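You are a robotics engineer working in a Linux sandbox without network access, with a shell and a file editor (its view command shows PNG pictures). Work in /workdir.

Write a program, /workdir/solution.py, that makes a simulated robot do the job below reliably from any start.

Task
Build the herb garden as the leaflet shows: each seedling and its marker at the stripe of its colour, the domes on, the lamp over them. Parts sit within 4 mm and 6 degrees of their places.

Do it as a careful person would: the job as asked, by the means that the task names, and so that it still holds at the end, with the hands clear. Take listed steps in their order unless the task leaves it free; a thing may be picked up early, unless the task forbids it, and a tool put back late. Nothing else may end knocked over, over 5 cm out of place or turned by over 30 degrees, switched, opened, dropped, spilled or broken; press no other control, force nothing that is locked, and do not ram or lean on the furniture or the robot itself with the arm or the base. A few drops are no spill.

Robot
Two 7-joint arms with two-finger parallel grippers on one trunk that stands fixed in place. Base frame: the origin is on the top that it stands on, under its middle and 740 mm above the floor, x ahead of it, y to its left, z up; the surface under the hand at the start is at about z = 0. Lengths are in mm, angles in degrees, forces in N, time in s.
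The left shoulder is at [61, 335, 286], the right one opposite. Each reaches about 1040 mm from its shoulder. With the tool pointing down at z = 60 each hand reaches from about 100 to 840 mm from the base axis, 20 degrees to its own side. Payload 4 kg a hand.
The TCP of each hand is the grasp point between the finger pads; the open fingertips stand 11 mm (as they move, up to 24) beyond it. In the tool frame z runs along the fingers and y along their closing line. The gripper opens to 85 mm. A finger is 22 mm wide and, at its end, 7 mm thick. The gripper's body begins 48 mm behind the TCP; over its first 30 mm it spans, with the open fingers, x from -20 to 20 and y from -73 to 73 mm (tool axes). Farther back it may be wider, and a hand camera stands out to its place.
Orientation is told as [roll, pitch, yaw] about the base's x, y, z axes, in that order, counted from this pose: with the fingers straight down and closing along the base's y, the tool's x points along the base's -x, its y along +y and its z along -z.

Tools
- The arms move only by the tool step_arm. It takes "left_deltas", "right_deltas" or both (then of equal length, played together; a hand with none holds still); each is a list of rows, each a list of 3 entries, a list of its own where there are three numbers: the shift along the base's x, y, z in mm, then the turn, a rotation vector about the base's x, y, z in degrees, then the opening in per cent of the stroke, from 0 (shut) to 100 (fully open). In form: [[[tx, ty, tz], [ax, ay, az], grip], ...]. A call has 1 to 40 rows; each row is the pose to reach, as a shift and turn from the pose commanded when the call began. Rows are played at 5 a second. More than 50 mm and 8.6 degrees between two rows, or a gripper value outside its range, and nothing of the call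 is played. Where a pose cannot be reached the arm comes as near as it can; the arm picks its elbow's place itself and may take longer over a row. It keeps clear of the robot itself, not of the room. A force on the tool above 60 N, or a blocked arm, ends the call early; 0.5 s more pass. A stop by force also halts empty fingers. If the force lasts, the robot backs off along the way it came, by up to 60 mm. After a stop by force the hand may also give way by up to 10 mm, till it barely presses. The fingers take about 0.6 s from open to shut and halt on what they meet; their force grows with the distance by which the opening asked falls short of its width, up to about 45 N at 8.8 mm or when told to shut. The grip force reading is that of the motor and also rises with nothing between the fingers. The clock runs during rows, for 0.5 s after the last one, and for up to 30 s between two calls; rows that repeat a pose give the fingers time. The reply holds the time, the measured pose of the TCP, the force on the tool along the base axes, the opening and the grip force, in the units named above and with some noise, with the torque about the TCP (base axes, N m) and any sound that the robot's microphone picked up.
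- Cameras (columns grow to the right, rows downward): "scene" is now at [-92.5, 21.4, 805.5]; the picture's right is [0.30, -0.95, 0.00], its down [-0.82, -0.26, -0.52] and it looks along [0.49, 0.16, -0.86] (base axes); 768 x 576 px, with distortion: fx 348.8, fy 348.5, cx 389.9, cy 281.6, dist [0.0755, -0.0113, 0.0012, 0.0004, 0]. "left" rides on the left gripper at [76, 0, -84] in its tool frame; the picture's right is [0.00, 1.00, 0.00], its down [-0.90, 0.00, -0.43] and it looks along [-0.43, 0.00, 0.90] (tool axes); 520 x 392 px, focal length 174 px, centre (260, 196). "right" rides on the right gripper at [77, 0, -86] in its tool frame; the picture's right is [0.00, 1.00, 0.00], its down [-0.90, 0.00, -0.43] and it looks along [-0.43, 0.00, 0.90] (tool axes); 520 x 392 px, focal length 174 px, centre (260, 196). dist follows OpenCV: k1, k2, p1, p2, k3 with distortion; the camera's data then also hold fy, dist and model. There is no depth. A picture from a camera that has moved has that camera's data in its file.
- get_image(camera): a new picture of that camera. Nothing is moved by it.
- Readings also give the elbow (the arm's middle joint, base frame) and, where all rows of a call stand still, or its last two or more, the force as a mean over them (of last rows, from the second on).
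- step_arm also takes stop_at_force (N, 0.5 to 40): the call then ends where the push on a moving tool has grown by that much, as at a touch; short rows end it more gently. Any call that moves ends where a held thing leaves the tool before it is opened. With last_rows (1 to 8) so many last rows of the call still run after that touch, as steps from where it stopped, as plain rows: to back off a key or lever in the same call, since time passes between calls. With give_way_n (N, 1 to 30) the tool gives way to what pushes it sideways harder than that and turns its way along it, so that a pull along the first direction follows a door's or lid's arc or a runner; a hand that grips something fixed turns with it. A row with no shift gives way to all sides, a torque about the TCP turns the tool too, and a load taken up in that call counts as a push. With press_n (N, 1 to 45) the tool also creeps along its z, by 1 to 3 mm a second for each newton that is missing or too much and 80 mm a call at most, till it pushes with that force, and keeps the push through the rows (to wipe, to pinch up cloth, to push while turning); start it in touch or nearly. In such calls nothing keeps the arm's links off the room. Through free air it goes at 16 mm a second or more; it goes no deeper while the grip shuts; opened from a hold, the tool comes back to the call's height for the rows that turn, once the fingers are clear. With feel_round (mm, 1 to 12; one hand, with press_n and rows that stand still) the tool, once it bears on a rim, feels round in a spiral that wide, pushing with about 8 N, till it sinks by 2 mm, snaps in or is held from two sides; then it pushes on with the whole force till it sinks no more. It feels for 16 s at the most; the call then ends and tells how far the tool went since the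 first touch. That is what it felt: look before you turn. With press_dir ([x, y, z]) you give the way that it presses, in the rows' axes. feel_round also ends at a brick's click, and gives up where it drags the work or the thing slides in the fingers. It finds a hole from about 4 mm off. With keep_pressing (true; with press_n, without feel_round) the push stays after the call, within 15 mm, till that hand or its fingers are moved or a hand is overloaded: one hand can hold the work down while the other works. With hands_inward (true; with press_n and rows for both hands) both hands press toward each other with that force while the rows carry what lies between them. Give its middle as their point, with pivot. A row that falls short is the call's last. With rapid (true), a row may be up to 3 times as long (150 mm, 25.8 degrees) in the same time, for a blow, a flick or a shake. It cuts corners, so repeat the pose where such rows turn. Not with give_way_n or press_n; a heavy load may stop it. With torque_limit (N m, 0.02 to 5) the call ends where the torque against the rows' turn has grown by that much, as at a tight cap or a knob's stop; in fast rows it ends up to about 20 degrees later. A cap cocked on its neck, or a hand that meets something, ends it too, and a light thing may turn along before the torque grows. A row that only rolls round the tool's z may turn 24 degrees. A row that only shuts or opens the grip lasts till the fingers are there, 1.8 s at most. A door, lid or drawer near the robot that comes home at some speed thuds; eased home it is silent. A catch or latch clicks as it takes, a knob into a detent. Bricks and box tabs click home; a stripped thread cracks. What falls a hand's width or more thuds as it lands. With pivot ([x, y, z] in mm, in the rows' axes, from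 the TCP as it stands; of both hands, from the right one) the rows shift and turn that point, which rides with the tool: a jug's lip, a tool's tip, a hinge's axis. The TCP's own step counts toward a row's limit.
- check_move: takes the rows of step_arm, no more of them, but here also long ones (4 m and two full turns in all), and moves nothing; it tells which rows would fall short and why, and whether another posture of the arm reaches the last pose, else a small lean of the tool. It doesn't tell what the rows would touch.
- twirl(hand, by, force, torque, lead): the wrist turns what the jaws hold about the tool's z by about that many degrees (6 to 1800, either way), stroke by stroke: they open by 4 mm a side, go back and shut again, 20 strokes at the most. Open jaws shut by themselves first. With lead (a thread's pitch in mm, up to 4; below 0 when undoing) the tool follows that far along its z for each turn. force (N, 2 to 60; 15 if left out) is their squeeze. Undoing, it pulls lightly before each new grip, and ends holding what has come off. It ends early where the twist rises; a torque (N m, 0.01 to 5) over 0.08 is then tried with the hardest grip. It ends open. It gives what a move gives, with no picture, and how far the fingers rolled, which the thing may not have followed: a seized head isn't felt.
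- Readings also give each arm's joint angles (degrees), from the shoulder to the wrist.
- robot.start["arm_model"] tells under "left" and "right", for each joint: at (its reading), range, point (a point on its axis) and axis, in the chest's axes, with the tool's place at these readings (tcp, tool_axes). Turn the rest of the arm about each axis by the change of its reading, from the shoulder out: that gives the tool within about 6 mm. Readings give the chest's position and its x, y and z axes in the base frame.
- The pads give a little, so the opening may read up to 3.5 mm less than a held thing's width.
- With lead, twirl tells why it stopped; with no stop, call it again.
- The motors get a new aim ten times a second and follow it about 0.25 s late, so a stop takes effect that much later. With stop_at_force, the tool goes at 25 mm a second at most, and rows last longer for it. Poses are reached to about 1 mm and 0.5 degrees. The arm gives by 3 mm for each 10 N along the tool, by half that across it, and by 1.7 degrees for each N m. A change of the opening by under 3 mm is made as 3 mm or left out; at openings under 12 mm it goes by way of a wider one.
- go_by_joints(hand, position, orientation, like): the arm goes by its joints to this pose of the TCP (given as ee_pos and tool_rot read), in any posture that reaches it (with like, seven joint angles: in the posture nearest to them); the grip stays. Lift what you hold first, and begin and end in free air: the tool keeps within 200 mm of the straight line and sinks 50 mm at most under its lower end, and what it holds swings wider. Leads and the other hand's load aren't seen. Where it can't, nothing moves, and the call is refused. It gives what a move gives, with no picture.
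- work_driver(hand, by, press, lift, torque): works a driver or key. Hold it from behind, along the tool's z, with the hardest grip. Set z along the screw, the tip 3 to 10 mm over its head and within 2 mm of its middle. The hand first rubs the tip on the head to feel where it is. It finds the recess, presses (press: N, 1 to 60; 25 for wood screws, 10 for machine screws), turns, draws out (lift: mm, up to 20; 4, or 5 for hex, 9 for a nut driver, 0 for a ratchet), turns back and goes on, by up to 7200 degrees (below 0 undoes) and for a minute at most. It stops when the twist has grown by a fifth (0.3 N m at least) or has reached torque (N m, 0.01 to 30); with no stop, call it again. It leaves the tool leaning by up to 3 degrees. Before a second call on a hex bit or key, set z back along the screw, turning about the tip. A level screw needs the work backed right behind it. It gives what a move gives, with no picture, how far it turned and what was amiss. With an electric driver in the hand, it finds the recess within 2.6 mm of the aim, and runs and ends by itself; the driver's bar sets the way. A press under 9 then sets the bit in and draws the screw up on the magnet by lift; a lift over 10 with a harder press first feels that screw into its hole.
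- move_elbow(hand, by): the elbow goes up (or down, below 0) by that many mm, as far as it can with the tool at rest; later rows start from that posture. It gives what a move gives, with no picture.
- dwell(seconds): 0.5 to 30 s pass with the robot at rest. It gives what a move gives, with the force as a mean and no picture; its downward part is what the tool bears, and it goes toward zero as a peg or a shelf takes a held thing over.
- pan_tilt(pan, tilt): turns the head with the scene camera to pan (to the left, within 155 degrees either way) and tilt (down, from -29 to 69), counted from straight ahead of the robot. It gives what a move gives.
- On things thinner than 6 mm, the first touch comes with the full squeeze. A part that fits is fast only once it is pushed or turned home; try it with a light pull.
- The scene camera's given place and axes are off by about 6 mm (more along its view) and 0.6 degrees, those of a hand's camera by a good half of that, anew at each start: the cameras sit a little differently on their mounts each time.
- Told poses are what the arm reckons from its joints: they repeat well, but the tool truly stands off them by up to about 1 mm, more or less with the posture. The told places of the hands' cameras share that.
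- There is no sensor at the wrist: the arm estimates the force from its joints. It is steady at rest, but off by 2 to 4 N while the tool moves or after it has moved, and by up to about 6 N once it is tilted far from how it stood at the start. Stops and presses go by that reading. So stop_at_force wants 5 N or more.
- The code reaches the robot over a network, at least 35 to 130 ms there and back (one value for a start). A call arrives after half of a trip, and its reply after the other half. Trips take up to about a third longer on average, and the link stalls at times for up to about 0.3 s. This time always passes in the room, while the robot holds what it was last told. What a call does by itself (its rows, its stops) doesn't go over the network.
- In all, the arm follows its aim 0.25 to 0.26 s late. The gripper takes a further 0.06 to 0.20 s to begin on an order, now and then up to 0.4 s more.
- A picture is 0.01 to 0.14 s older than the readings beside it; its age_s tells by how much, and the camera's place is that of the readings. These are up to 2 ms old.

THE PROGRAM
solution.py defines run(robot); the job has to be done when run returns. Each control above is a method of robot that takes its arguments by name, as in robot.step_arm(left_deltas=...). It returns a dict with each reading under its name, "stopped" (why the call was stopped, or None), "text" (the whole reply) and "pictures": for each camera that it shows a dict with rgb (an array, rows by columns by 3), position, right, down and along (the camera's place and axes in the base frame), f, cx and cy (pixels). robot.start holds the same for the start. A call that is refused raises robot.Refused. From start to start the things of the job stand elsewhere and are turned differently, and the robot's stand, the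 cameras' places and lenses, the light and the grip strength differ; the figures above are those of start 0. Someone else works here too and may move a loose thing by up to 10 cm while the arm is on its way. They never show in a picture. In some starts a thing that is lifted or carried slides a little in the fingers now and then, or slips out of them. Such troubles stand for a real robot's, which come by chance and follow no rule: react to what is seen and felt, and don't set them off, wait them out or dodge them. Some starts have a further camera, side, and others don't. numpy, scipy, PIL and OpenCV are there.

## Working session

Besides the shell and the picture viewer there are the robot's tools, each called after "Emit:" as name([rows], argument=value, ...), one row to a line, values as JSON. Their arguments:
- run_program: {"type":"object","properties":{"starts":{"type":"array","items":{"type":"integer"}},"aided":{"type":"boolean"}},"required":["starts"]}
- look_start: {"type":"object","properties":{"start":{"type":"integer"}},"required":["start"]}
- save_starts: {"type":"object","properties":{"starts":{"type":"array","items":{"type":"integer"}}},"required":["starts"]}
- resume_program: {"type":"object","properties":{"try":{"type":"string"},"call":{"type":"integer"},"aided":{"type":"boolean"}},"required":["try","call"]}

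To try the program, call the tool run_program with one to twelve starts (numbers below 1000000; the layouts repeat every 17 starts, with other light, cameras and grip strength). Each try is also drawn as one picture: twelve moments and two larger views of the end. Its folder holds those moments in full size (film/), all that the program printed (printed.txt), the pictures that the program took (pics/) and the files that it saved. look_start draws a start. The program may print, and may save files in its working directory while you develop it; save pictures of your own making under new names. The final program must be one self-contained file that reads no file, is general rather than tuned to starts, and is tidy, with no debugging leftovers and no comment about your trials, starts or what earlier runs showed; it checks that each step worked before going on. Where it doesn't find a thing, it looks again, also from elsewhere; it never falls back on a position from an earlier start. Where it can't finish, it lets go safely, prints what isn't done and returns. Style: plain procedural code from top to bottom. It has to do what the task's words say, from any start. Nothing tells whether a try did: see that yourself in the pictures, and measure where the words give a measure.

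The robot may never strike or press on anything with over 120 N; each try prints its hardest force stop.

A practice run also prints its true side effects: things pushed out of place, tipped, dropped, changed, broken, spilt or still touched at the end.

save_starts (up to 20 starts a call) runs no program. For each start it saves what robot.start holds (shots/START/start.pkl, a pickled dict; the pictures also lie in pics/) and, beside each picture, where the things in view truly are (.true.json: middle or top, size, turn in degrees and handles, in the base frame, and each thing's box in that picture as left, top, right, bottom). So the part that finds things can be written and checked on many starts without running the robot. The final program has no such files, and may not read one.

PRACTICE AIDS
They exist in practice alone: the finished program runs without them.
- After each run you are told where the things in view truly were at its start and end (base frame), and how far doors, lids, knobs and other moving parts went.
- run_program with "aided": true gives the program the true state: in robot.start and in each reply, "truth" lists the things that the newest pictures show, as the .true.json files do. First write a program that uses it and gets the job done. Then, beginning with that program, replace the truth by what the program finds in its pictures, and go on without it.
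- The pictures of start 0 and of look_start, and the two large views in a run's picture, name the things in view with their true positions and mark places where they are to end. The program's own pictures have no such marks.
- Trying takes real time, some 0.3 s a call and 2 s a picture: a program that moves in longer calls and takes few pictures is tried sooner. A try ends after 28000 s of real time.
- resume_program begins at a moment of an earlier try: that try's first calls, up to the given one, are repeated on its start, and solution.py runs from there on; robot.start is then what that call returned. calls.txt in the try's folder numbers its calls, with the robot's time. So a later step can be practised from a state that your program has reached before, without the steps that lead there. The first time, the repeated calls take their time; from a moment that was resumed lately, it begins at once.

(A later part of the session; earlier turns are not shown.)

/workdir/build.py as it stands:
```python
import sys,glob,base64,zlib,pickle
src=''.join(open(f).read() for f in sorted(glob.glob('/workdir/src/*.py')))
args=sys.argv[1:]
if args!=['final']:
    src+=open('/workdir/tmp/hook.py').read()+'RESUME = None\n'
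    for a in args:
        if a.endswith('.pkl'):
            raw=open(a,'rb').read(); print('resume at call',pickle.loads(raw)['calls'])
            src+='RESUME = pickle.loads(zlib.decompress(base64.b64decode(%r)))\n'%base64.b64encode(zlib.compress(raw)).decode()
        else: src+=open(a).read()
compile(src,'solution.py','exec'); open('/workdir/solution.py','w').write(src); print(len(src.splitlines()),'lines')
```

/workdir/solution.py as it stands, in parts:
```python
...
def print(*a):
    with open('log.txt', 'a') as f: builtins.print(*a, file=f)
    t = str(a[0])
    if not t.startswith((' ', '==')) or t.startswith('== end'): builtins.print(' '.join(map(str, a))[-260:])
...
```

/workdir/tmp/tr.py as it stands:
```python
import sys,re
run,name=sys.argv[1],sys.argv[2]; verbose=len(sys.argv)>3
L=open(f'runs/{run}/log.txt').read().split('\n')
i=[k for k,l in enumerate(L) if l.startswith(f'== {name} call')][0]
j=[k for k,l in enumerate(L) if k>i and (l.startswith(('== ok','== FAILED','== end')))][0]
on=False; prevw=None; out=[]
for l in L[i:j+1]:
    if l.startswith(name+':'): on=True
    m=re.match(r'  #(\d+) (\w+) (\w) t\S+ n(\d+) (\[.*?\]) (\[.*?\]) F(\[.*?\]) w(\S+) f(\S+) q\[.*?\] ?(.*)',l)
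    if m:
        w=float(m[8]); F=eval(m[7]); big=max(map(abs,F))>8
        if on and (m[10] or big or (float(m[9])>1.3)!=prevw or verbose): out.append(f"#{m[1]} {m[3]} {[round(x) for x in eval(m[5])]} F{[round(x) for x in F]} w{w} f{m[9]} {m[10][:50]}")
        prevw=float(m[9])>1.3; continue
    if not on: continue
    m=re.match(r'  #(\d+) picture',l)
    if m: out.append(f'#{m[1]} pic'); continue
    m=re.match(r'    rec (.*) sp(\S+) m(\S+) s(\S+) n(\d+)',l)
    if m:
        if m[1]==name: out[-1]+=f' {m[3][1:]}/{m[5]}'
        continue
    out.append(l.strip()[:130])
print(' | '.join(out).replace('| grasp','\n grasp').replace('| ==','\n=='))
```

```bash
cd /workdir && sed -i 's/\balike(/repeats(/g' src/f_job.py && cat >> build.py <<'EOF'
import re,collections
own=''.join(open(f).read() for f in sorted(glob.glob('/workdir/src/*.py')))
dups=[n for n,c in collections.Counter(re.findall(r'^def (\w+)',own,re.M)).items() if c>1]
if dups: print('DUPLICATES',dups)
long=[i+1 for i,l in enumerate(own.splitlines()) if len(l)>120]
if long: print('long lines',long)
EOF
python3 build.py tmp/x_drop.py; python3 -m pyflakes solution.py 2>&1 | head; cat src/c_vision.py | sed -n 1,540p
```

```text
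2212 lines
long lines [301, 669, 841, 1050, 1614, 1962]
python3.13: No module named pyflakes
# ---------------------------------------------------------------- pictures

ROWS = 300          # farther down, a hand's picture shows only the gripper
HAIR = np.array([0.5, 0.5])


def classify(image):
    """Masks of the materials, from each pixel's colour relative to the table's."""
    logs = np.log(cv2.GaussianBlur(image, (0, 0), 0.7) + 6)
    tints = np.stack([logs[..., 0] - logs[..., 1], logs[..., 2] - logs[..., 1], logs.mean(2)], -1)
    red, blue = tints[::2, ::2, 0], tints[::2, ::2, 1]
    brown = (red > 0.17) & (red < 0.44) & (abs(blue + 0.75 * red) < 0.12)
    table = np.median(tints[::2, ::2][brown], 0) if brown.sum() > 500 else np.array([0.3, -0.22, 4.5])
    a, b, light = np.moveaxis(tints - table, -1, 0)
    c = b + 0.75 * a
    return {"table": (a > -0.17) & (a < 0.12) & (c > -0.11) & (c < 0.14) & (light < 0.65) & (light > -1.),
            "wood": (a > -0.18) & (a < 0.15) & (c < -0.11) & (b > -0.58) & (b < -0.06),
            "clay": (a > 0.12) & (b < -0.3 * a), "orange": (a > 0.06) & (b < -0.11),
            "red": (a > 0.2) & (b > -0.3 * a), "purple": (b > 0.32) & (a > -0.2),
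            "yellow": (b < -0.5) & (a > -0.25) & (a < 0.1), "green": (a < -0.3) & (b > -0.13) & (b < 0.11),
            "white": (a > -0.42) & (a < -0.14) & (b > 0.08) & (light > 0.45),
            "clear": (a > -0.45) & (a < -0.19) & (b > 0.09) & (b < 0.32) & (light > -0.1)}


def told_camera(picture):
    T = np.eye(4)
    T[:3] = np.array([picture["right"], picture["down"], picture["along"], picture["position"]]).T
    return T


def make_view(hand, picture, width):
    image = picture["rgb"][:ROWS].astype(np.float32)
    told = told_camera(picture)
    view = dict(hand=hand, image=image, told=told, f=picture["f"], tool=told @ state["tool_in_camera"][hand],
                centre=np.array([picture["cx"], picture["cy"]]) - HAIR, masks=classify(image))
    fingers = np.zeros(image.shape[:2], np.uint8)
    for span in sum(finger_spans(width), []):
        fill(fingers, project(view, apply(view["tool"], list(itertools.product(*span)))), 1)
    view["clear"] = cv2.dilate(fingers, disc(2 if state["calibrated"] else 8)) == 0
    return view


def camera(view):
    return view["told"] @ state["mount"][view["hand"]]


def project(view, points):
    C = camera(view)
    local = (points - C[:3, 3]) @ C[:3, :3]
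    return local[:, :2] / np.maximum(local[:, 2:], 5.) * view["f"] + view["centre"]


def rays_of(view, pixels):
    return unit(np.c_[(pixels - view["centre"]) / view["f"], np.ones(len(pixels))]) @ camera(view)[:3, :3].T


def on_level(view, rays, z):
    """Where rays from the camera meet the level z."""
    eye = camera(view)[:3, 3]
    return eye + rays * (z - eye[2]) / np.minimum(rays[:, 2:], -0.05)


def lookup(mask, pixels):
    """A mask's values at these pixels; false outside the picture."""
    u, v = np.round(pixels).astype(int).T
    inside = (u >= 2) & (v >= 2) & (u < mask.shape[1] - 2) & (v < mask.shape[0] - 2)
    return inside & mask[v * inside, u * inside]


def disc(radius):
    return cv2.getStructuringElement(cv2.MORPH_ELLIPSE, (2 * radius + 1, 2 * radius + 1))


def fill(canvas, pixels, value):
    hull = cv2.convexHull(np.round(np.clip(pixels, -3000, 3000) * 8).astype(np.int32))
    cv2.fillConvexPoly(canvas, hull, int(value), shift=3)


def paint(view, model, T, canvas, corner=(0, 0), scale=1.):
    """Draw each piece's number, counted from 1, the nearest last."""
    eye = apply(inverse(T), camera(view)[:3, 3])
    order = sorted(range(len(model)), key=lambda i: ("planes" not in model[i], -norm(model[i]["middle"] - eye)))
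    for i in order:
        if "planes" in model[i] or (model[i]["colour"] and eye[2] > model[i]["middle"][2]):
            fill(canvas, (project(view, apply(T, model[i]["corners"])) + HAIR) / scale - HAIR - corner, i + 1)
    return canvas


def silhouettes(view, names):
    canvas = np.zeros(view["clear"].shape, np.uint8)
    for name in names:
        paint(view, parts[name]["model"], parts[name]["pose"], canvas)
    return canvas > 0


def explained(view, names):
    """The pixels that show these parts in their own colours."""
    own = [silhouettes(view, [name]) & view["masks"].get(parts[name]["model"][0]["colour"], True) for name in names]
    return np.any(own, axis=0)


# ---------------------------------------------------------------- fitting a model to edges

def outline(model, eye):
    """Points and directions of the edges that face an eye given in the model's frame."""
    rows = np.vstack([piece["edges"] for piece in model if piece["edges"] is not None])
    points, along, a, b, rounding = rows[:, :3], rows[:, 3:6], rows[:, 6:9], rows[:, 9:12], rows[:, 12:]
    sight = unit(eye - points)
    front_a, front_b = (sight * a).sum(1) > 0, (sight * b).sum(1) > 0
    shown = np.where(rounding[:, 0] > 0, front_a != front_b, front_a | front_b)
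    out = unit(np.cross(along, sight))
    out *= np.sign((out * (a + b)).sum(1))[:, None]
    points, along = [(points + out * rounding)[shown]], [along[shown]]
    for piece in model:
        if "profile" not in piece or piece["edges"] is None:
            continue
        offset = eye - piece["foot"]
        for (r0, z0), (r1, z1) in zip(piece["profile"], piece["profile"][1:]):
            cosine = (r0 + (r1 - r0) * (offset[2] - z0) / (z1 - z0)) / max(norm(offset[:2]), 1e-6)
            for angle in np.arctan2(offset[1], offset[0]) + np.array([-1, 1]) * np.arccos(np.clip(cosine, -1, 1)):
                if abs(cosine) < 1:
                    ends = [piece["foot"] + [r * np.cos(angle), r * np.sin(angle), z] for r, z in ((r0, z0), (r1, z1))]
                    points.append(stations(*ends))
                    along.append(np.tile(unit(ends[1] - ends[0]), (len(points[-1]), 1)))
    return np.vstack(points), np.vstack(along)


def depths(points, eye, model, T, shrink=0.):
    """How far the rays from an eye through these points run before they enter a solid of a model."""
    back = inverse(T)
    sights, eye, nearest = unit(points - eye) @ T[:3, :3], apply(back, eye), np.full(len(points), np.inf)
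    for piece in solids(model):
        near = np.flatnonzero(norm(np.cross(sights, piece["middle"] - eye)) < piece["radius"] + 2)
        if len(near):
            normals, offsets = piece["planes"][:, :3], piece["planes"][:, 3] + shrink
            rates = sights[near] @ normals.T
            crossing = -(normals @ eye + offsets) / np.where(abs(rates) < 1e-9, 1e-9, rates)
            enters = np.where(rates <= -1e-9, crossing, 0.).max(1)
            leaves = np.where(rates > -1e-9, crossing, np.inf).min(1)
            nearest[near] = np.minimum(nearest[near], np.where(enters < leaves, enters, np.inf))
    return nearest


def in_sight(view, points, others):
    """Which points are in the picture and hidden neither by the fingers nor by these parts."""
    C = camera(view)
    shown = lookup(view["clear"], project(view, points)) & ((points - C[:3, 3]) @ C[:3, 2] > 25)
    for name in others:
        part, left = parts[name], points[shown]
        shrink = -1.5 if part["on"] in HANDS else 0.3
        shown[shown] = depths(left, C[:3, 3], part["model"], part["pose"], shrink) > norm(left - C[:3, 3])
    return shown


def visible_edges(view, model, T, others):
    """The model's edge points that the view should show, and their directions, in the model's frame."""
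    eye = camera(view)[:3, 3]
    points, along = outline(model, apply(inverse(T), eye))
    world = apply(T, points)
    keep = in_sight(view, world, others) & (depths(world, eye, model, T, 0.4) > norm(world - eye))
    return points[keep], along[keep]


def probe(view, model, T, others, reach):
    """For each visible edge point: its pixel, its normal there and the contrast along that normal."""
    points, along = visible_edges(view, model, T, others)
    if len(points) < 8:
        return None
    world, C = apply(T, points), camera(view)
    pixels = project(view, world)
    tangents = project(view, apply(T, points + along * 0.1)) - pixels
    weights = np.minimum(norm(tangents) * 20, 1.)
    tangents = unit(tangents)
    normals = tangents[:, ::-1] * [1, -1]
    local = (world - C[:3, 3]) @ C[:3, :3]
    slopes = np.c_[normals, -(normals * local[:, :2]).sum(1) / local[:, 2]] * view["f"] / local[:, 2:] @ C[:3, :3].T
    steps = np.arange(-reach - 1, reach + 1.1, 0.5)
    colours = 0.
    for side in (-1, 0, 1):
        grid = ((pixels + side * tangents)[:, None] + normals[:, None] * steps[:, None]).astype(np.float32)
        colours += cv2.remap(view["image"], grid, None, cv2.INTER_CUBIC, borderMode=cv2.BORDER_REPLICATE) / 3
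    colours = colours @ model[0].get("channels", np.eye(3))
    return dict(points=points, world=world, pixels=pixels, normals=normals, slopes=slopes, weights=weights,
                contrast=norm(colours[:, 2:] - colours[:, :-2]))


def probe_all(views, model, T, others, reach):
    """The probes of several views as one; its contrast is sampled every half pixel."""
    probes = [edges for edges in (probe(view, model, T, others, reach) for view in views) if edges]
    return {key: np.concatenate([edges[key] for edges in probes]) for key in probes[0]} if probes else None


def jacobian(edges, F):
    """How far each edge point moves along its normal, in pixels, for a twist in frame F."""
    turning = np.cross(edges["world"] - F[:3, 3], edges["slopes"]) * np.pi / 180
    return np.c_[edges["slopes"] @ F[:3, :3], turning @ F[:3, :3]]


def nearest_edges(edges, reach):
    """The offset of the best contrast peak near each point, and how much it counts."""
    contrast = edges["contrast"]
    steps = (np.arange(contrast.shape[1]) - contrast.shape[1] // 2) / 2
    left, mid, right = contrast[:, :-2], contrast[:, 1:-1], contrast[:, 2:]
    merit = np.sqrt(mid) * (mid >= left) * (mid > right) * np.exp(-(steps[1:-1] / reach) ** 2)
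    rows, best = np.arange(len(merit)), merit.argmax(1)
    a, b, c = left[rows, best], mid[rows, best], right[rows, best]
    offsets = steps[best + 1] + 0.25 * np.clip((a - c) / np.minimum(a - 2 * b + c, -1e-6), -1, 1)
    return offsets, (merit.max(1) > 0) * b ** 4 / (b ** 4 + 9. ** 4)


def best_jump(edges, J, spread):
    """Of many twists within the spread, the one that lays the most points on edges."""
    strength = ndimage.gaussian_filter1d(edges["contrast"] ** 2 / (edges["contrast"] ** 2 + 25. ** 2), 1., axis=1)
    some = np.arange(0, len(J), 1 + len(J) // 300)
    draws, best = np.random.default_rng(0).normal(size=(900, 6)), np.zeros(6)
    draws[0] = 0
    for scale in (1., 0.35):
        tried = best + draws * scale
        index = np.clip(np.round(2 * (tried * spread) @ J[some].T) + strength.shape[1] // 2, 0, strength.shape[1] - 1)
        merit = strength[some, index.astype(int)] @ edges["weights"][some] / edges["weights"][some].sum()
        best = tried[np.argmax(merit - 0.004 * (tried ** 2).sum(1))]
    return best * spread


def fit(views, model, start, spread, others=(), frame=None):
    """The pose that lays a model on the pictures' edges.

    spread: how far the start pose may be off, as three shifts and three turns in the axes of frame.
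    The result's support is the share of the visible edge points that found an edge.
    """
    F = pose(*start[:3, 3]) if frame is None else frame
    spread, T, step = np.array(spread, float), start, np.zeros(6)
    edges = probe_all(views, model, T, others, 12)
    if edges:
        step = best_jump(edges, jacobian(edges, F), spread)
    for reach in (2.5, 1.5, 1.5, 1.):
        T = F @ twist(step) @ inverse(F) @ start
        edges = probe_all(views, model, T, others, 3)
        if edges is None:
            return dict(pose=start, support=0., count=0)
        J = jacobian(edges, F @ twist(np.r_[step[:3], 0., 0., 0.]))
        offsets, found = nearest_edges(edges, reach)
        change = np.zeros(6)
        for _ in range(4):
            misses = offsets - J @ change
            weights = edges["weights"] * found / (1 + (misses / (0.35 * reach)) ** 2) / 0.6 ** 2
            H = (J.T * weights) @ J + np.diag(spread ** -2.)
            change = np.linalg.solve(H, (J.T * weights) @ offsets - step / spread ** 2)
        step = step + change
    support = np.average(found * (abs(misses) < 0.7), weights=edges["weights"])
    return dict(pose=F @ twist(step) @ inverse(F) @ start, support=support, count=edges["weights"].sum(),
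                points=edges["points"], normals=edges["normals"], slopes=edges["slopes"], weights=weights,
                pixels=edges["pixels"] + edges["normals"] * offsets[:, None])


def colour_share(view, model, T, others=()):
    """The share of the model's main colour where the view should show it."""
    canvas, colour, C = paint(view, model, T, np.zeros(view["clear"].shape, np.uint8)), model[0]["colour"], camera(view)
    pixels = np.argwhere(np.isin(canvas, [i + 1 for i, piece in enumerate(model) if piece["colour"] == colour]))
    pixels = pixels[::1 + len(pixels) // 500, ::-1]
    rays = rays_of(view, pixels)
    reach = depths(C[:3, 3] + rays, C[:3, 3], model, T)
    points = C[:3, 3] + rays * np.minimum(reach, 2000.)[:, None]
    shown = np.isfinite(reach) & in_sight(view, points, others)
    return lookup(view["masks"][colour], pixels[shown]).mean() if shown.any() else 0.


def all_but(name):
    return [other for other in parts if other != name]


def carried():
    return [name for name, part in parts.items() if part["on"] in HANDS]


def top(name):
    return max(apply(parts[name]["pose"], piece["corners"])[:, 2].max() for piece in parts[name]["model"])


# ---------------------------------------------------------------- searching a picture

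def corners_of(model):
    return np.vstack([piece["corners"] for piece in solids(model)])


def hub_of(model):
    return corners_of(model).mean(0)


def match(view, model, T, masks, leeway):
    """Slide the model's coloured silhouette over the picture; the best score and the pose there."""
    corners = apply(T, corners_of(model))
    pixels, middle = project(view, corners), apply(T, model[0]["middle"])
    size = np.ptp(pixels, axis=0).max()
    level = int(np.clip(np.log2(size / 36), 0, 2))
    scale = 2 ** level
    corner = np.floor(pixels.min(0) / scale).astype(int) - 4
    width, height = np.ceil(pixels.max(0) / scale).astype(int) + 5 - corner
    if size > 600 or (middle - camera(view)[:3, 3]) @ camera(view)[:3, 2] < 25:
        return 0., T
    canvas = paint(view, model, T, np.zeros((height, width), np.uint8), corner, scale)
    colours = np.array([None] + [piece["colour"] for piece in model])[canvas]
    solid = (canvas > 0).astype(np.uint8)
    around = (cv2.dilate(solid, disc(3)) > cv2.dilate(solid, disc(1))) | (colours == "other")
    present = [colour for colour in masks if (colours == colour).sum() > 3]
    if model[0]["colour"] not in present:
        return 0., T
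    pad = int(leeway * view["f"] / norm(middle - camera(view)[:3, 3]) / scale) + 2 if leeway else 0
    scores = 0.
    for colour in present:
        inside = colours == colour
        kernel = (inside / inside.sum() - around / around.sum()).astype(np.float32) / len(present)
        shift = np.array([[1., 0., pad - corner[0]], [0., 1., pad - corner[1]]])
        patch = cv2.warpAffine(masks[colour][level], shift, (width + 2 * pad, height + 2 * pad))
        scores = scores + cv2.matchTemplate(patch, kernel, cv2.TM_CCORR)
    _, score, _, place = cv2.minMaxLoc(scores)
    ray = rays_of(view, project(view, middle[None]) + (np.array(place) - pad) * scale)
    return score, displaced(T, on_level(view, ray, middle[2])[0] - middle)


def pyramids(view, model, ignore=False):
    """The masks of the model's colours at three scales."""
    masks = {}
    for colour in {piece["colour"] for piece in model} & set(view["masks"]):
        mask = (view["masks"][colour] & view["clear"] & np.logical_not(ignore)).astype(np.float32)
        masks[colour] = [cv2.resize(mask, None, fx=k, fy=k, interpolation=cv2.INTER_AREA) for k in (1, 0.5, 0.25)]
    return masks


def search(view, model, stance, turns, ignore, most, around=None):
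    """Poses at which the picture may show the model, best first.

    stance: how the model rests; turns: in how many directions it is tried;
    ignore: pixels that other parts explain; around: a point and a radius that limit the search.
    """
    masks = pyramids(view, model, ignore)
    hub, cell = model[0]["middle"] if len(model) < 5 else hub_of(model), 40. + 30 * (turns > 1)
    spots = np.argwhere(cv2.erode(masks[model[0]["colour"]][0], np.ones((2, 2)))[::2, ::2] > 0)[:, ::-1] * 2.
    rays = rays_of(view, spots)
    ground = on_level(view, rays[rays[:, 2] < -0.45], apply(stance, hub)[2])[:, :2]
    ground = ground[off_table(ground) < 0]
    if around:
        ground = ground[norm(ground - around[0][:2]) < around[1]]
    cells, index, counts = np.unique(np.floor(ground / cell), axis=0, return_inverse=True, return_counts=True)
    found = []
    for i in np.flatnonzero(counts >= 3):
        seed = ground[index.ravel() == i].mean(0)
        for turn in np.arange(turns) * 360. / turns:
            T = pose(yaw=turn) @ stance
            T[:2, 3] += seed - apply(T, hub)[:2]
            found.append(match(view, model, T, masks, cell * 0.7))
    best = []
    for score, T in sorted(found, key=rating, reverse=True):
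        if score < 0.2 or len(best) == most:
            break
        if not any(alike(model, T, other, turns) for _, other in best):
            best.append((score, T))
    for spin in (180. / turns, 90. / turns, 45. / turns) if turns > 1 else (0.,):
        best = [max((match(view, model, turned_about(T, hub, [0., 0., turn]), masks, 12.) for turn in {0., -spin, spin}),
                    key=rating) for _, T in best]
    return sorted((item for item in best if item[0] > 0.3), key=rating, reverse=True)


def triangulate(views, model, masks, T):
    """Lift and turn a model that suits the first of two views until its silhouette suits both."""
    def rated(T):
        score, T = match(views[0], model, T, masks[0], 6.)
        return score + match(views[1], model, T, masks[1], 0.)[0], T

    hub = hub_of(model)
    sight = camera(views[0])[:3, 3] - apply(T, hub)
    best = max((rated(displaced(T, rise * sight / sight[2])) for rise in range(0, 90, 5)), key=rating)
    for size in (24., 24., 12., 12., 12., 6., 6., 6.):
        moves = [displaced(best[1], sign * size / 4 * unit(sight)) for sign in (-1, 1)]
        moves += [turned_about(best[1], hub, size * axis) for axis in np.vstack([np.eye(3), -np.eye(3)])]
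        best = max([best] + [rated(move) for move in moves], key=rating)
    return best[1]


def rating(item):
    return item[0]


def turned_about(T, hub, turn):
    about = pose(*apply(T, hub))
    return about @ twist(np.r_[0., 0., 0., turn]) @ inverse(about) @ T


def alike(model, A, B, turns):
    hub = hub_of(model)
    return norm(apply(A, hub) - apply(B, hub)) < 25 and (turns == 1 or norm(difference(A, B)[3:]) < 40)


# ---------------------------------------------------------------- the map of free space

CELL = 15.
GRID_CORNER, GRID_SHAPE = np.array([-240., -1080., 0.]), (82, 145, 21)
GRID = GRID_CORNER + CELL * np.indices(GRID_SHAPE).reshape(3, -1).T


def carve(view):
    """Mark as free all space through which the view sees the table or a known part."""
    C = camera(view)
    known = cv2.dilate(silhouettes(view, parts).astype(np.uint8), disc(2)) > 0
    known &= cv2.dilate(silhouettes(view, carried()).astype(np.uint8), disc(4)) == 0
    for key, mask in (("bare", view["masks"]["table"]), ("free", view["masks"]["table"] | known)):
        mask = cv2.morphologyEx((mask & view["clear"]).astype(np.uint8), cv2.MORPH_CLOSE, disc(1))
        left = np.flatnonzero(~state[key] & ((GRID[:, 2] == 0) | (key == "free")))
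        left = left[((GRID[left] - C[:3, 3]) @ C[:3, 2] > 20) & (unit(GRID[left] - C[:3, 3])[:, 2] < -0.4)]
        state[key][left] = lookup(cv2.morphologyEx(mask, cv2.MORPH_OPEN, disc(3)) > 0, project(view, GRID[left]))
    bare = ndimage.binary_opening(state["bare"].reshape(GRID_SHAPE)[:, :, 0], iterations=2)
    labels, count = ndimage.label(ndimage.binary_dilation(bare, iterations=3))
    if count:
        table = bare & (labels == 1 + np.argmax(np.bincount(labels.ravel())[1:]))
        state["table"] = table_sides(GRID_CORNER[:2] + CELL * np.argwhere(table))
    state["clutter"] = None


def table_sides(seen):
    """The sides of the rectangle that these points fill; stray patches at its far sides are cut off."""
    sides = ConvexHull(cv2.boxPoints(cv2.minAreaRect(seen.astype(np.float32)))).equations
    for side in sides:
        strips = np.bincount(np.round(-(seen @ side[:2] + side[2]) / CELL).astype(int))
        side[2] += CELL * np.argmax(strips > 0.25 * strips.max()) * (side[0] > -0.5)
    return sides


def off_table(points, walls=False):
    """How far points lie outside the table as far as it was seen; with walls, the robot's side is open."""
    sides = state["table"][state["table"][:, 0] > -0.5] if walls else state["table"]
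    return (points[:, :2] @ sides[:, :2].T + sides[:, 2]).max(1)


def clutter_distance(points):
    """How far points are from things on the table that are no part of the kit."""
    if state["clutter"] is None:
        filled = (~state["free"] & (off_table(GRID) < -CELL)).reshape(GRID_SHAPE)
        filled[:, :, 0] = ndimage.binary_opening(filled[:, :, 0], np.ones((2, 2)))
        for z in range(1, GRID_SHAPE[2]):
            filled[:, :, z] &= ndimage.binary_dilation(filled[:, :, z - 1]) if z % 2 else filled[:, :, z - 1]
        state["clutter"] = (ndimage.distance_transform_edt(~filled) - 0.5) * CELL
    index = (points - GRID_CORNER) / CELL
    above = np.maximum(index[:, 2] - GRID_SHAPE[2] + 1, 0) * CELL
    return ndimage.map_coordinates(state["clutter"], index.T, order=1, mode="nearest") + above


# ---------------------------------------------------------------- taking stock

ROUND = ["pot", "dome", "float"] + [herb + " seedling" for herb in HERBS]
WANTED = {"tank": 1, "deck": 1, "full rack": 1, "lamp": 1, "pot": 3, "dome": 3, "float": 1}
WANTED.update({herb + " seedling": 1 for herb in HERBS})
FROM_AFAR = (5., 5., 6., 0.3, 0.3, 2.)


def share_in_sight(view, model, T, others):
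    """How much of a model's outline the view shows."""
    whole = outline(model, apply(inverse(T), camera(view)[:3, 3]))[0]
    return in_sight(view, apply(T, whole), others).mean()


def evidence(views, model, T):
    """How strongly the views, taken together, speak for a model at this pose, and where they see it."""
    total, sightings = 0., []
    for view in views:
        if share_in_sight(view, model, T, parts) > 0.6:
            found = fit([view], model, T, FROM_AFAR, parts)
            merit = (found["support"] + match(view, model, found["pose"], pyramids(view, model), 3.)[0]) / 2
            total += max(merit - 0.47, -0.15)
            if merit > 0.53:
                sightings.append((view, found))
    return total, sightings


def names_of(kind):
    return [kind] if WANTED[kind] == 1 else [f"{kind} {i + 1}" for i in range(WANTED[kind])]


def take_stock(views):
    """Search the views for the parts not yet known; every sighting is kept for the calibration."""
    for kind, wanted in WANTED.items():
        model, turns = MODELS[kind], 1 if kind in ROUND else 20
        names = [name for name in names_of(kind) if name not in parts]
        leads, weighed = [], []
        for view in views if names else []:
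            if kind not in view.setdefault("leads", {}):
                view["leads"][kind] = search(view, model, np.eye(4), turns, silhouettes(view, parts), 2 + wanted)
            leads += view["leads"][kind]
        for _, T in sorted(leads, key=rating, reverse=True):
            taken = [other for _, other, _ in weighed] + [p["pose"] for p in parts.values() if p["model"] is model]
            if len(weighed) < 3 + wanted and not any(alike(model, T, other, turns) for other in taken):
                total, sightings = evidence(views, model, T)
                weighed.append((total, T, sightings))
        for name, (total, T, sightings) in zip(names, sorted(weighed, key=rating, reverse=True)):
            if total > 0.12 and sightings:
                parts[name] = dict(model=model, pose=T, on=None, sightings=sightings)


def adjust(views, tolerance):
    """Solve for the cameras' mounts and the parts' places from all sightings at once.

    A sighting that misses by much more than the tolerance, in pixels, counts for little.
    """
    names = [name for name in parts if parts[name].get("sightings")]
    slots = {key: 6 * i + np.arange(6) for i, key in enumerate(list(HANDS) + names + [id(view) for view in views])}
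    spread = np.r_[[4., 4., 7., 0.35, 0.35, 0.35] * 2, [50., 50., 0.05, 0.01, 0.01, 20.] * len(names),
                   [0.4, 0.4, 0.4, 0.06, 0.06, 0.06] * len(views)]
    for _ in range(4):
        H, g = np.diag(spread ** -2.), np.zeros(len(spread))
        for hand in HANDS:
            g[slots[hand]] = -difference(np.eye(4), state["mount"][hand]) / spread[slots[hand]] ** 2
        for name in names:
            T = parts[name]["pose"]
            for view, found in parts[name]["sightings"]:
                edges = dict(found, world=apply(T, found["points"]))
                misses = ((found["pixels"] - project(view, edges["world"])) * found["normals"]).sum(1)
                weights = found["weights"] / (1 + np.average(misses ** 2, weights=found["weights"]) / tolerance ** 2)
                by_camera = -jacobian(edges, camera(view))
                J = np.c_[jacobian(edges, T), by_camera, by_camera]
                index = np.r_[slots[name], slots[view["hand"]], slots[id(view)]]
                H[np.ix_(index, index)] += (J.T * weights) @ J
                g[index] += (J.T * weights) @ misses
        change = np.linalg.solve(H, g)
        for hand in HANDS:
            state["mount"][hand] = state["mount"][hand] @ twist(change[slots[hand]])
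        for name in names:
            parts[name]["pose"] = parts[name]["pose"] @ twist(change[slots[name]])


def calibrate(views):
    """Find every part's edges in every view and adjust, more narrowly each time."""
    for spread, tolerance in ((FROM_AFAR, 2.), ((2., 2., 2., 0.2, 0.2, 0.6), 1.), ((0.7, 0.7, 0.7, 0.1, 0.1, 0.2), 0.7)):
        for name, part in parts.items():
            if "sightings" in part:
                fits = [(view, fit([view], part["model"], part["pose"], spread, all_but(name))) for view in views]
                part["sightings"] = [(view, found) for view, found in fits
                                     if found["support"] > 0.4 and found["count"] > 25]
        adjust(views, tolerance)
```

Emit:
run_program(starts=[137,140,142,144], aided=true)

```text
start 137: the program ran to its end; ended at 1131 s after 636 calls; force stops 0; side effects: none; picture: runs/026_start137/film.png
truly, at the start (base frame, mm): herb garden tank middle [264.0, -56.0, 31.0], turned -104.0 degrees; water level float middle [487.0, 355.0, 37.0], turned 94.0 degrees; planting deck middle [200.0, 274.0, 11.0], turned -96.0 degrees; wick pot middle [215.0, -367.0, 26.0], turned -67.0 degrees; basil seedling middle [285.0, -283.0, 40.0], turned -118.0 degrees; basil marker middle [353.0, 212.0, 33.0], turned -117.0 degrees; seedling dome middle [456.0, -214.0, 30.0], turned -97.0 degrees; wick pot middle [586.0, -346.0, 26.0], turned 109.0 degrees; thyme seedling middle [328.0, -396.0, 40.0], turned -28.0 degrees; thyme marker middle [401.0, 305.0, 33.0], turned -117.0 degrees; seedling dome middle [438.0, -328.0, 30.0], turned -83.0 degrees; wick pot middle [554.0, -464.0, 26.0], turned 124.0 degrees; chives seedling middle [353.0, -274.0,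 40.0], turned -18.0 degrees; chives marker middle [377.0, 259.0, 33.0], turned -117.0 degrees; seedling dome middle [312.0, -522.0, 30.0], turned -121.0 degrees; lamp post middle [423.0, 349.0, 101.0], turned -117.0 degrees
truly, at the end (base frame, mm): herb garden tank middle [264.0, -56.0, 31.0], turned -104.0 degrees; water level float middle [257.0, -176.0, 45.0], turned 123.0 degrees; planting deck middle [251.0, -53.0, 63.0], turned -105.0 degrees; wick pot middle [282.0, 21.0, 46.0], turned -52.0 degrees; basil seedling middle [283.0, 22.0, 64.0], turned -110.0 degrees; basil marker middle [230.0, 36.0, 61.0], turned -104.0 degrees; seedling dome middle [262.0, -56.0, 91.0], turned -60.0 degrees; wick pot middle [243.0, -133.0, 46.0], turned 176.0 degrees; thyme seedling middle [262.0, -56.0, 64.0], turned 38.0 degrees; thyme marker middle [210.0, -43.0, 61.0], turned -104.0 degrees; seedling dome middle [283.0, 20.0, 91.0], turned -125.0 degrees; wick pot middle [263.0, -56.0, 46.0], turned -172.0 degrees; chives seedling middle [242.0, -133.0, 64.0], turned 17.0 degrees; chives marker middle [190.0, -120.0, 61.0], turned -105.0 degrees; seedling dome middle [243.0, -134.0, 91.0], turned -29.0 degrees; lamp post middle [322.0, -71.0, 115.0], turned -104.0 degrees
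float: it has slipped out of the fingers
pot 1: no free way for the left hand
chives seedling: it has slipped out of the fingers
basil marker: it has slipped out of the fingers
thyme marker: it has slipped out of the fingers
chives marker: it has slipped out of the fingers
dome 1: it has slipped out of the fingers
dome 3: it has slipped out of the fingers
post: it has slipped out of the fingers
post: it, or something beside it, is not where it was first seen
lamp: it has slipped out of the fingers
The herb garden is built.
== end t 1131 wall 1733

start 140: the program ran to its end; ended at 873 s after 529 calls; force stops 0; side effects: none; picture: runs/026_start140/film.png
truly, at the start (base frame, mm): herb garden tank middle [327.0, -23.0, 31.0], turned -90.0 degrees; water level float middle [159.0, 59.0, 37.0], turned -168.0 degrees; planting deck middle [301.0, 350.0, 11.0], turned 109.0 degrees; wick pot middle [184.0, -118.0, 26.0], turned -97.0 degrees; basil seedling middle [371.0, -363.0, 40.0], turned 142.0 degrees; basil marker middle [511.0, 150.0, 33.0], turned -88.0 degrees; seedling dome middle [490.0, -263.0, 30.0], turned -100.0 degrees; wick pot middle [270.0, -287.0, 26.0], turned -116.0 degrees; thyme seedling middle [287.0, -550.0, 40.0], turned 92.0 degrees; thyme marker middle [507.0, 254.0, 33.0], turned -88.0 degrees; seedling dome middle [651.0, -350.0, 30.0], turned 3.0 degrees; wick pot middle [306.0, -461.0, 26.0], turned 48.0 degrees; chives seedling middle [389.0, -211.0, 40.0], turned 180.0 degrees; chives marker middle [509.0, 202.0, 33.0], turned -88.0 degrees; seedling dome middle [594.0, -457.0, 30.0], turned -10.0 degrees; lamp post middle [505.0, 304.0, 101.0], turned -88.0 degrees
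truly, at the end (base frame, mm): herb garden tank middle [327.0, -23.0, 31.0], turned -90.0 degrees; water level float middle [350.0, -141.0, 45.0], turned 150.0 degrees; planting deck middle [315.0, -23.0, 63.0], turned -90.0 degrees; wick pot middle [327.0, 57.0, 46.0], turned -66.0 degrees; basil seedling middle [326.0, 58.0, 64.0], turned -119.0 degrees; basil marker middle [273.0, 57.0, 61.0], turned -90.0 degrees; seedling dome middle [327.0, 58.0, 91.0], turned -48.0 degrees; wick pot middle [326.0, -103.0, 46.0], turned -61.0 degrees; thyme seedling middle [327.0, -23.0, 64.0], turned 180.0 degrees; thyme marker middle [364.0, 214.0, 5.0], turned -68.0 degrees; seedling dome middle [325.0, -104.0, 91.0], turned 37.0 degrees; wick pot middle [327.0, -22.0, 46.0], turned 118.0 degrees; chives seedling middle [325.0, -104.0, 64.0], turned -155.0 degrees; chives marker middle [272.0, -102.0, 61.0], turned -90.0 degrees; seedling dome middle [327.0, -22.0, 91.0], turned 51.0 degrees; lamp post middle [388.0, -23.0, 115.0], turned -90.0 degrees
float: it has slipped out of the fingers
basil seedling: it has slipped out of the fingers
basil marker: it has slipped out of the fingers
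thyme marker: it has slipped out of the fingers
thyme marker: the fingers met something on the way down
thyme marker: the fingers met something on the way down
thyme marker: the fingers met something on the way down
chives marker: it has slipped out of the fingers
post: it has slipped out of the fingers
post: no hand can take it to its place
The herb garden is built.
== end t 873 wall 1365

start 142: the program ran to its end; ended at 995 s after 572 calls; force stops 0; side effects: none; picture: runs/026_start142/film.png
truly, at the start (base frame, mm): herb garden tank middle [345.0, -223.0, 31.0], turned -89.0 degrees; water level float middle [403.0, -14.0, 37.0], turned 151.0 degrees; planting deck middle [195.0, 86.0, 11.0], turned -105.0 degrees; wick pot middle [174.0, -367.0, 26.0], turned 75.0 degrees; basil seedling middle [206.0, -533.0, 40.0], turned 116.0 degrees; basil marker middle [503.0, 22.0, 33.0], turned -79.0 degrees; seedling dome middle [504.0, -333.0, 30.0], turned -100.0 degrees; wick pot middle [458.0, -541.0, 26.0], turned 153.0 degrees; thyme seedling middle [432.0, -652.0, 40.0], turned -64.0 degrees; thyme marker middle [482.0, 124.0, 33.0], turned -79.0 degrees; seedling dome middle [362.0, -524.0, 30.0], turned -71.0 degrees; wick pot middle [357.0, -653.0, 26.0], turned 9.0 degrees; chives seedling middle [344.0, -422.0, 40.0], turned -169.0 degrees; chives marker middle [492.0, 73.0, 33.0], turned -79.0 degrees; seedling dome middle [528.0, -682.0, 30.0], turned -153.0 degrees; lamp post middle [472.0, 173.0, 101.0], turned -79.0 degrees
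truly, at the end (base frame, mm): herb garden tank middle [345.0, -222.0, 31.0], turned -89.0 degrees; water level float middle [370.0, -340.0, 45.0], turned 99.0 degrees; planting deck middle [332.0, -223.0, 63.0], turned -89.0 degrees; wick pot middle [343.0, -143.0, 46.0], turned 94.0 degrees; basil seedling middle [344.0, -144.0, 64.0], turned -158.0 degrees; basil marker middle [440.0, 25.0, 17.0], turned 90.0 degrees; seedling dome middle [344.0, -143.0, 91.0], turned -68.0 degrees; wick pot middle [344.0, -223.0, 46.0], turned -159.0 degrees; thyme seedling middle [344.0, -223.0, 64.0], turned 4.0 degrees; thyme marker middle [289.0, -224.0, 61.0], turned 91.0 degrees; seedling dome middle [345.0, -303.0, 91.0], turned -26.0 degrees; wick pot middle [346.0, -303.0, 46.0], turned 54.0 degrees; chives seedling middle [345.0, -303.0, 64.0], turned -157.0 degrees; chives marker middle [81.0, 16.0, 5.0], turned 38.0 degrees; seedling dome middle [345.0, -223.0, 91.0], turned -89.0 degrees; lamp post middle [405.0, -222.0, 115.0], turned -89.0 degrees
deck: the fingers met something on the way down
deck: it, or something beside it, is not where it was first seen
pot 3: it is no longer where it was
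basil marker: it has slipped out of the fingers
basil marker: it does not sit in the fingers as it should
basil marker: it does not sit in the fingers as it should
basil marker: it does not sit in the fingers as it should
thyme marker: it has slipped out of the fingers
chives marker: it has slipped out of the fingers
chives marker: the fingers did not get hold of it
chives marker: it is no longer where it was
chives marker: it is no longer where it was
The herb garden is built.
== end t 995 wall 1486

start 144: the program ran to its end; ended at 882 s after 507 calls; force stops 0; side effects: none; picture: runs/026_start144/film.png
truly, at the start (base frame, mm): herb garden tank middle [332.0, 80.0, 31.0], turned -90.0 degrees; water level float middle [334.0, 277.0, 37.0], turned 105.0 degrees; planting deck middle [251.0, 466.0, 11.0], turned -111.0 degrees; wick pot middle [208.0, -352.0, 26.0], turned -67.0 degrees; basil seedling middle [396.0, -285.0, 40.0], turned 37.0 degrees; basil marker middle [408.0, 292.0, 33.0], turned -87.0 degrees; seedling dome middle [397.0, -182.0, 30.0], turned 31.0 degrees; wick pot middle [187.0, -69.0, 26.0], turned 114.0 degrees; thyme seedling middle [440.0, -401.0, 40.0], turned -168.0 degrees; thyme marker middle [402.0, 396.0, 33.0], turned -87.0 degrees; seedling dome middle [499.0, -129.0, 30.0], turned 147.0 degrees; wick pot middle [311.0, -301.0, 26.0], turned -76.0 degrees; chives seedling middle [281.0, -102.0, 40.0], turned -118.0 degrees; chives marker middle [405.0, 344.0, 33.0], turned -87.0 degrees; seedling dome middle [552.0, -261.0, 30.0], turned -95.0 degrees; lamp post middle [399.0, 446.0, 101.0], turned -87.0 degrees
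truly, at the end (base frame, mm): herb garden tank middle [332.0, 80.0, 31.0], turned -90.0 degrees; water level float middle [355.0, -38.0, 45.0], turned 69.0 degrees; planting deck middle [319.0, 81.0, 63.0], turned -90.0 degrees; wick pot middle [331.0, 81.0, 46.0], turned -52.0 degrees; basil seedling middle [331.0, 161.0, 64.0], turned 99.0 degrees; basil marker middle [276.0, 161.0, 61.0], turned -90.0 degrees; seedling dome middle [331.0, 162.0, 91.0], turned 73.0 degrees; wick pot middle [330.0, 0.0, 46.0], turned 135.0 degrees; thyme seedling middle [332.0, 81.0, 64.0], turned -94.0 degrees; thyme marker middle [277.0, 81.0, 61.0], turned -90.0 degrees; seedling dome middle [331.0, 82.0, 91.0], turned 179.0 degrees; wick pot middle [330.0, 162.0, 46.0], turned -121.0 degrees; chives seedling middle [331.0, 1.0, 64.0], turned -109.0 degrees; chives marker middle [277.0, 1.0, 61.0], turned -90.0 degrees; seedling dome middle [331.0, 1.0, 91.0], turned -56.0 degrees; lamp post middle [392.0, 80.0, 115.0], turned -180.0 degrees
deck: it has slipped out of the fingers
basil seedling: it has slipped out of the fingers
thyme marker: it has slipped out of the fingers
chives marker: it has slipped out of the fingers
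The herb garden is built.
== end t 882 wall 1367
```

```bash
cd /workdir && python3 tmp/tr.py 026_start140 "thyme marker"; echo; python3 tmp/tr.py 026_start142 "basil marker"; echo; python3 tmp/tr.py 026_start142 "chives marker"; echo;  python3 tmp/tr.py 026_start137 "pot 1" v | cut -c1-1500; grep -A14 "== pot 1 call" runs/026_start137/log.txt | cut -c1-200
```

```text
thyme marker: it has slipped out of the fingers | #320 l [508, 247, 240] F[1, -2, 1] w0.0 f35.6  | #321 l [511, 229, 226] F[0, -4, 2] w85.0 f0.1  | #322 pic .68/43 
== found thyme marker #322 lost False on rack at [508.0, 253.0, 33.0] tilt 0 true [([499.0, 253.0, 48.0], 22, -86.0)] 
 grasp thyme marker c12 left [-28, 512, 63, -60, 30, 0] at [7, 0, 55] w4+16 0.1s | #324 pic .37/58 | #326 l [508, 246, 90] F[1, -2, 4] w20.2 f0.7 stopped in row 10 (left hand): the force on the to | thyme marker: the fingers met something on the way down 
 grasp thyme marker c17 left [-28, 512, 63, -60, 30, 0] at [7, 0, 55] w4+16 0.1s | #329 pic .48/54 | #331 l [507, 247, 90] F[0, -2, 3] w20.2 f0.4 stopped in row 10 (left hand): the force on the to | thyme marker: the fingers met something on the way down 
 grasp thyme marker c22 left [-28, 512, 63, -60, 30, 0] at [7, 0, 55] w4+16 0.1s | #334 pic .54/55 | #336 l [506, 246, 89] F[0, 0, 1] w20.2 f0.1 stopped in row 10 (left hand): the force on the to | thyme marker: the fingers met something on the way down 
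== FAILED thyme marker

basil marker: it has slipped out of the fingers | #263 r [462, 17, 237] F[0, -1, 0] w0.0 f19.8  | #264 r [473, -1, 227] F[-1, 0, 1] w85.2 f0.0  | #265 pic .33/50 .36/51 .40/39 .33/32 | #268 pic | pin basil marker m0.71 [449.0, 24.0, 17.0] tilt 90 flat 
== found basil marker #268 lost False on None at [465.0, 4.0, 17.0] tilt 90 true [([465.0, 5.0, 17.0], 90, 48.0)] 
 grasp basil marker PINCH right [42, 526, 31, 87, 0, 0] at [14, 0, 5] w3+8 5.7s | #271 pic .72/64 .78/62 .77/61 .80/62 | #274 pic .65/52 .63/52 | #276 r [453, 19, 30] F[0, 0, 0] w3.2 f19.3  | #278 pic | held basil marker [0.0, 0.0, 0.0] d[0.0, 0.0, -0.0, 0.0, 0.0, 0.0] | basil marker: it does not sit in the fingers as it should | #283 pic | held basil marker [0.0, 0.0, 0.0] d[0.0, -0.0, 0.0, -0.0, -0.0, -0.0] | #286 pic | held basil marker [0.0, 0.0, 0.0] d[0.0, 0.0, -0.0, -0.0, 0.0, 0.0] | #288 r [440, 5, 30] F[0, 0, 2] w3.2 f19.1 stopped in row 5 (right hand): the force on the to | depth 0 [-0.   0.2 -0.4  0.2 -0.2  0.2] True | #289 r [440, 5, 30] F[0, 0, 1] w12.8 f0.1  
 grasp basil marker PINCH left [-41, 500, 30, -49, 0, 0] at [14, 0, 5] w3+16 5.1s | #296 pic .97/63 .97/63 | #299 pic .80/67 .88/67 | #301 l [441, 4, 30] F[1, 0, 0] w3.2 f18.5  | #303 pic | held basil marker [0.0, 0.0, 0.0] d[-0.0, -0.0, 0.0, -0.0, 0.0, 0.0] | basil marker: it does not sit in the fingers as it should | #306 pic | held basil marker [0.0, 0.0, 0.0] d[0.0, 0.0, -0.0, 0.0, 0.0, 0.0] | #309 pic | held basil marker [0.0, 0.0, 0.0] d[0.0, -0.0, 0.0, 0.0, 0.0, 0.0] | #311 l [440, 4, 30] F[0, -2, 1] w3.2 f18.4 stopped in row 5 (left hand): the force on the too | depth 0 [-0.2 -0.  -0.4  0.   0.   0.2] True | #312 l [440, 4, 30] F[1, -2, 0] w12.8 f0.1  
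 grasp basil marker PINCH left [-41, 500, 30, -49, 0, 0] at [14, 0, 5] w3+16 4.9s | #315 pic .95/63 .90/63 | #318 pic .79/67 .80/68 | #320 l [441, 5, 31] F[0, -2, 3] w3.2 f19.0  | #322 pic | held basil marker [0.0, 0.0, 0.0] d[-0.0, 0.0, 0.0, -0.0, -0.0, 0.0] | basil marker: it does not sit in the fingers as it should | #325 pic | held basil marker [0.0, 0.0, 0.0] d[0.0, -0.0, -0.0, 0.0, -0.0, 0.0] | #328 pic | held basil marker [0.0, 0.0, 0.0] d[-0.0, -0.0, -0.0, -0.0, -0.0, -0.0] | #330 l [440, 4, 30] F[1, -1, 2] w3.2 f18.5 stopped in row 5 (left hand): the force on the too | depth 0 [ 0.  -0.5 -0.4  0.   0.1 -0.4] True | #331 l [440, 4, 30] F[1, -1, 1] w12.8 f0.0  
== FAILED basil marker

chives marker: it has slipped out of the fingers | #405 r [254, -109, 239] F[1, -1, -2] w0.0 f19.2  | #406 r [271, -109, 228] F[0, 0, 0] w84.8 f0.1  | #407 pic .00/0 .00/0 .00/0 .33/51 .33/33 .38/40 | #411 pic | pin chives marker m0.75 [89.0, 49.0, 8.0] tilt 96 flat 
== found chives marker #411 lost False on None at [100.0, 27.0, 5.0] tilt 96 true [([99.0, 27.0, 5.0], 97, 25.0)] 
 grasp chives marker PINCH left [-65, 435, 26, -135, -30, -5] at [3, 22, 39] w44+16 3.1s | #418 pic .91/67 .91/67 | #421 pic .78/73 .87/73 | #423 l [110, 9, 30] F[1, -3, 9] w0.0 f12.6  | #424 l [110, 9, 30] F[1, -3, 9] w0.0 f12.5  | #425 l [110, 9, 30] F[0, 0, 0] w60.0 f0.1  | chives marker: the fingers did not get hold of it | #431 pic .00/0 .00/0 .00/0 .00/0 .00/0 .30/28 | #433 pic | pin chives marker m0.92 [65.0, 35.0, 8.0] tilt 96 flat 
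== found chives marker #433 lost False on None at [80.0, 15.0, 5.0] tilt 96 true [([81.0, 16.0, 5.0], 97, 38.0)] 
 grasp chives marker PINCH left [-64, 414, 26, -123, -30, -5] at [3, 22, 39] w44+16 2.1s | #438 pic .53/67 .50/67 .53/67 .53/67 .40/68 .39/68 .41/79 .38/79 .50/67 .50/67 .53/67 .53/67 .33/69 .42/69 .41/79 .39/79 | #441 pic .16/76 .15/76 | chives marker: it is no longer where it was | #446 pic .00/0 .00/0 .00/0 .00/0 .00/0 .00/0 | #449 pic | pin chives marker m0.89 [65.0, 35.0, 9.0] tilt 96 flat 
== found chives marker #449 lost False on None at [81.0, 15.0, 6.0] tilt 96 true [([81.0, 16.0, 5.0], 97, 38.0)] 
 grasp chives marker PINCH left [-64, 414, 27, -123, -30, -5] at [3, 22, 39] w44+16 2.1s | #455 pic .42/67 .45/67 .50/67 .50/67 .38/69 .33/69 .36/68 .37/68 | chives marker: it is no longer where it was 
== FAILED chives marker

pot 1: no free way for the left hand 
 grasp pot 1 c12 left [-73, 656, 66, 133, 15, 0] at [1, 2, 66] w47+16 0.2s | #138 l [430, 300, 340] F[1, 1, 1] w62.8 f0.1  | #139 l [421, 26, 340] F[1, 0, 1] w62.8 f0.1  | #140 l [265, -266, 340] F[0, -1, -1] w62.8 f0.0  | #141 l [217, -365, 124] F[0, -1, -1] w62.8 f0.1  | #142 pic .85/172 .85/172 .85/172 .85/172 | #143 l [216, -366, 125] F[0, 0, 0] w62.8 f0.0  | #144 l [216, -366, 70] F[1, -1, 0] w62.8 f0.2  | #145 pic .88/176 .87/176 | #146 l [215, -366, 66] F[1, 0, 0] w62.8 f0.0  | #147 l [215, -366, 67] F[1, 0, 2] w44.5 f16.9  | #148 l [215, -366, 126] F[-1, -1, -1] w44.5 f16.7  | #149 l [284, -209, 170] F[0, 0, -1] w44.5 f17.0  | #150 l [285, 24, 170] F[-1, 0, -2] w44.5 f16.9  | #151 pic | held pot 1 [0.8, 0.8, 0.8] d[0.8, -0.2, -0.1, 0.1, 0.4, -0.0] | #152 l [283, 23, 160] F[-1, 1, 0] w44.5 f16.8  | #153 l [282, 22, 132] F[0, -1, 1] w44.5 f16.4  | #154 pic | held pot 1 [0.8, 0.8, 0.8] d[0.7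, -0.3, -0.1, 0.2, 0.5, -0.0] | #155 l [283, 22, 128] F[0, -1, 1] w44.5 f16.9  | #156 l [283, 22, 87] F[0, -1, 1] w44.5 f17.4 stopped in row 20 (left hand): the force on the to | depth 0 [ 0.5 -0.5 -0.1 -0.  -0.2 -0. ] True | #157 l [283, 22, 87] F[0, -1, 1] w56.9 f0.0  | #158 l [282, 22, 141] F[0, 0, 1] w56.9 f0.0  | #159 pic .84/136 
== ok pot 1 tries 2
== pot 1 call 135 t 274 wall 452
    grasp pot 1 c10 left [-73, 656, 66, -47, -15, 0] at [1, 2, 66] w47+16 0.2s
  #136 step r t278 n10 [301.3, -225.5, 339.1] [-0.1, -10.1, 172.5] F[-1.0, 2.1, 1.2] w16.0 f0.1 q[29, 0, 11, 102, -4, 88, -25] 
  #137 step r t281 n10 [247.3, -552.0, 339.7] [-0.1, -0.2, -169.9] F[-0.2, 0.6, -0.5] w16.0 f0.0 q[3, -6, 49, 104, 4, 80, 55] 
pot 1: no free way for the left hand
    grasp pot 1 c12 left [-73, 656, 66, 133, 15, 0] at [1, 2, 66] w47+16 0.2s
  #138 step l t284 n9 [430.0, 299.9, 339.9] [-0.1, -4.8, 179.6] F[0.6, 0.7, 0.7] w62.8 f0.1 q[21, 12, 21, 88, -4, 86, 1] 
  #139 step l t287 n8 [421.4, 26.1, 339.9] [0.0, -9.7, -153.2] F[0.7, 0.0, 0.9] w62.8 f0.1 q[45, 26, 18, 69, -16, 92, -55] 
  #140 step l t289 n8 [264.7, -266.0, 339.5] [-0.1, -13.7, -126.5] F[0.3, -0.8, -0.6] w62.8 f0.0 q[71, 42, 17, 41, -24, 93, -114] 
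  #141 step l t292 n8 [217.1, -364.9, 124.4] [0.0, -15.2, -119.7] F[0.1, -0.7, -0.8] w62.8 f0.1 q[79, 58, 18, 50, -29, 66, -120] 
  #142 picture left
    rec pot 1 sp0.8 m0.85 s0.85 n172 d[-0.8, -0.3, -0.2, 0.0, -0.0, -0.0]
    rec pot 1 sp3.0 m0.85 s0.85 n172 d[-0.8, -0.4, -0.3, 0.0, -0.0, -0.0]
    rec pot 1 sp0.8 m0.85 s0.85 n172 d[-0.0, -0.0, -0.2, 0.0, -0.0, -0.0]
    rec pot 1 sp3.0 m0.85 s0.85 n172 d[-0.0, -0.1, -0.3, 0.0, -0.0, -0.0]
```

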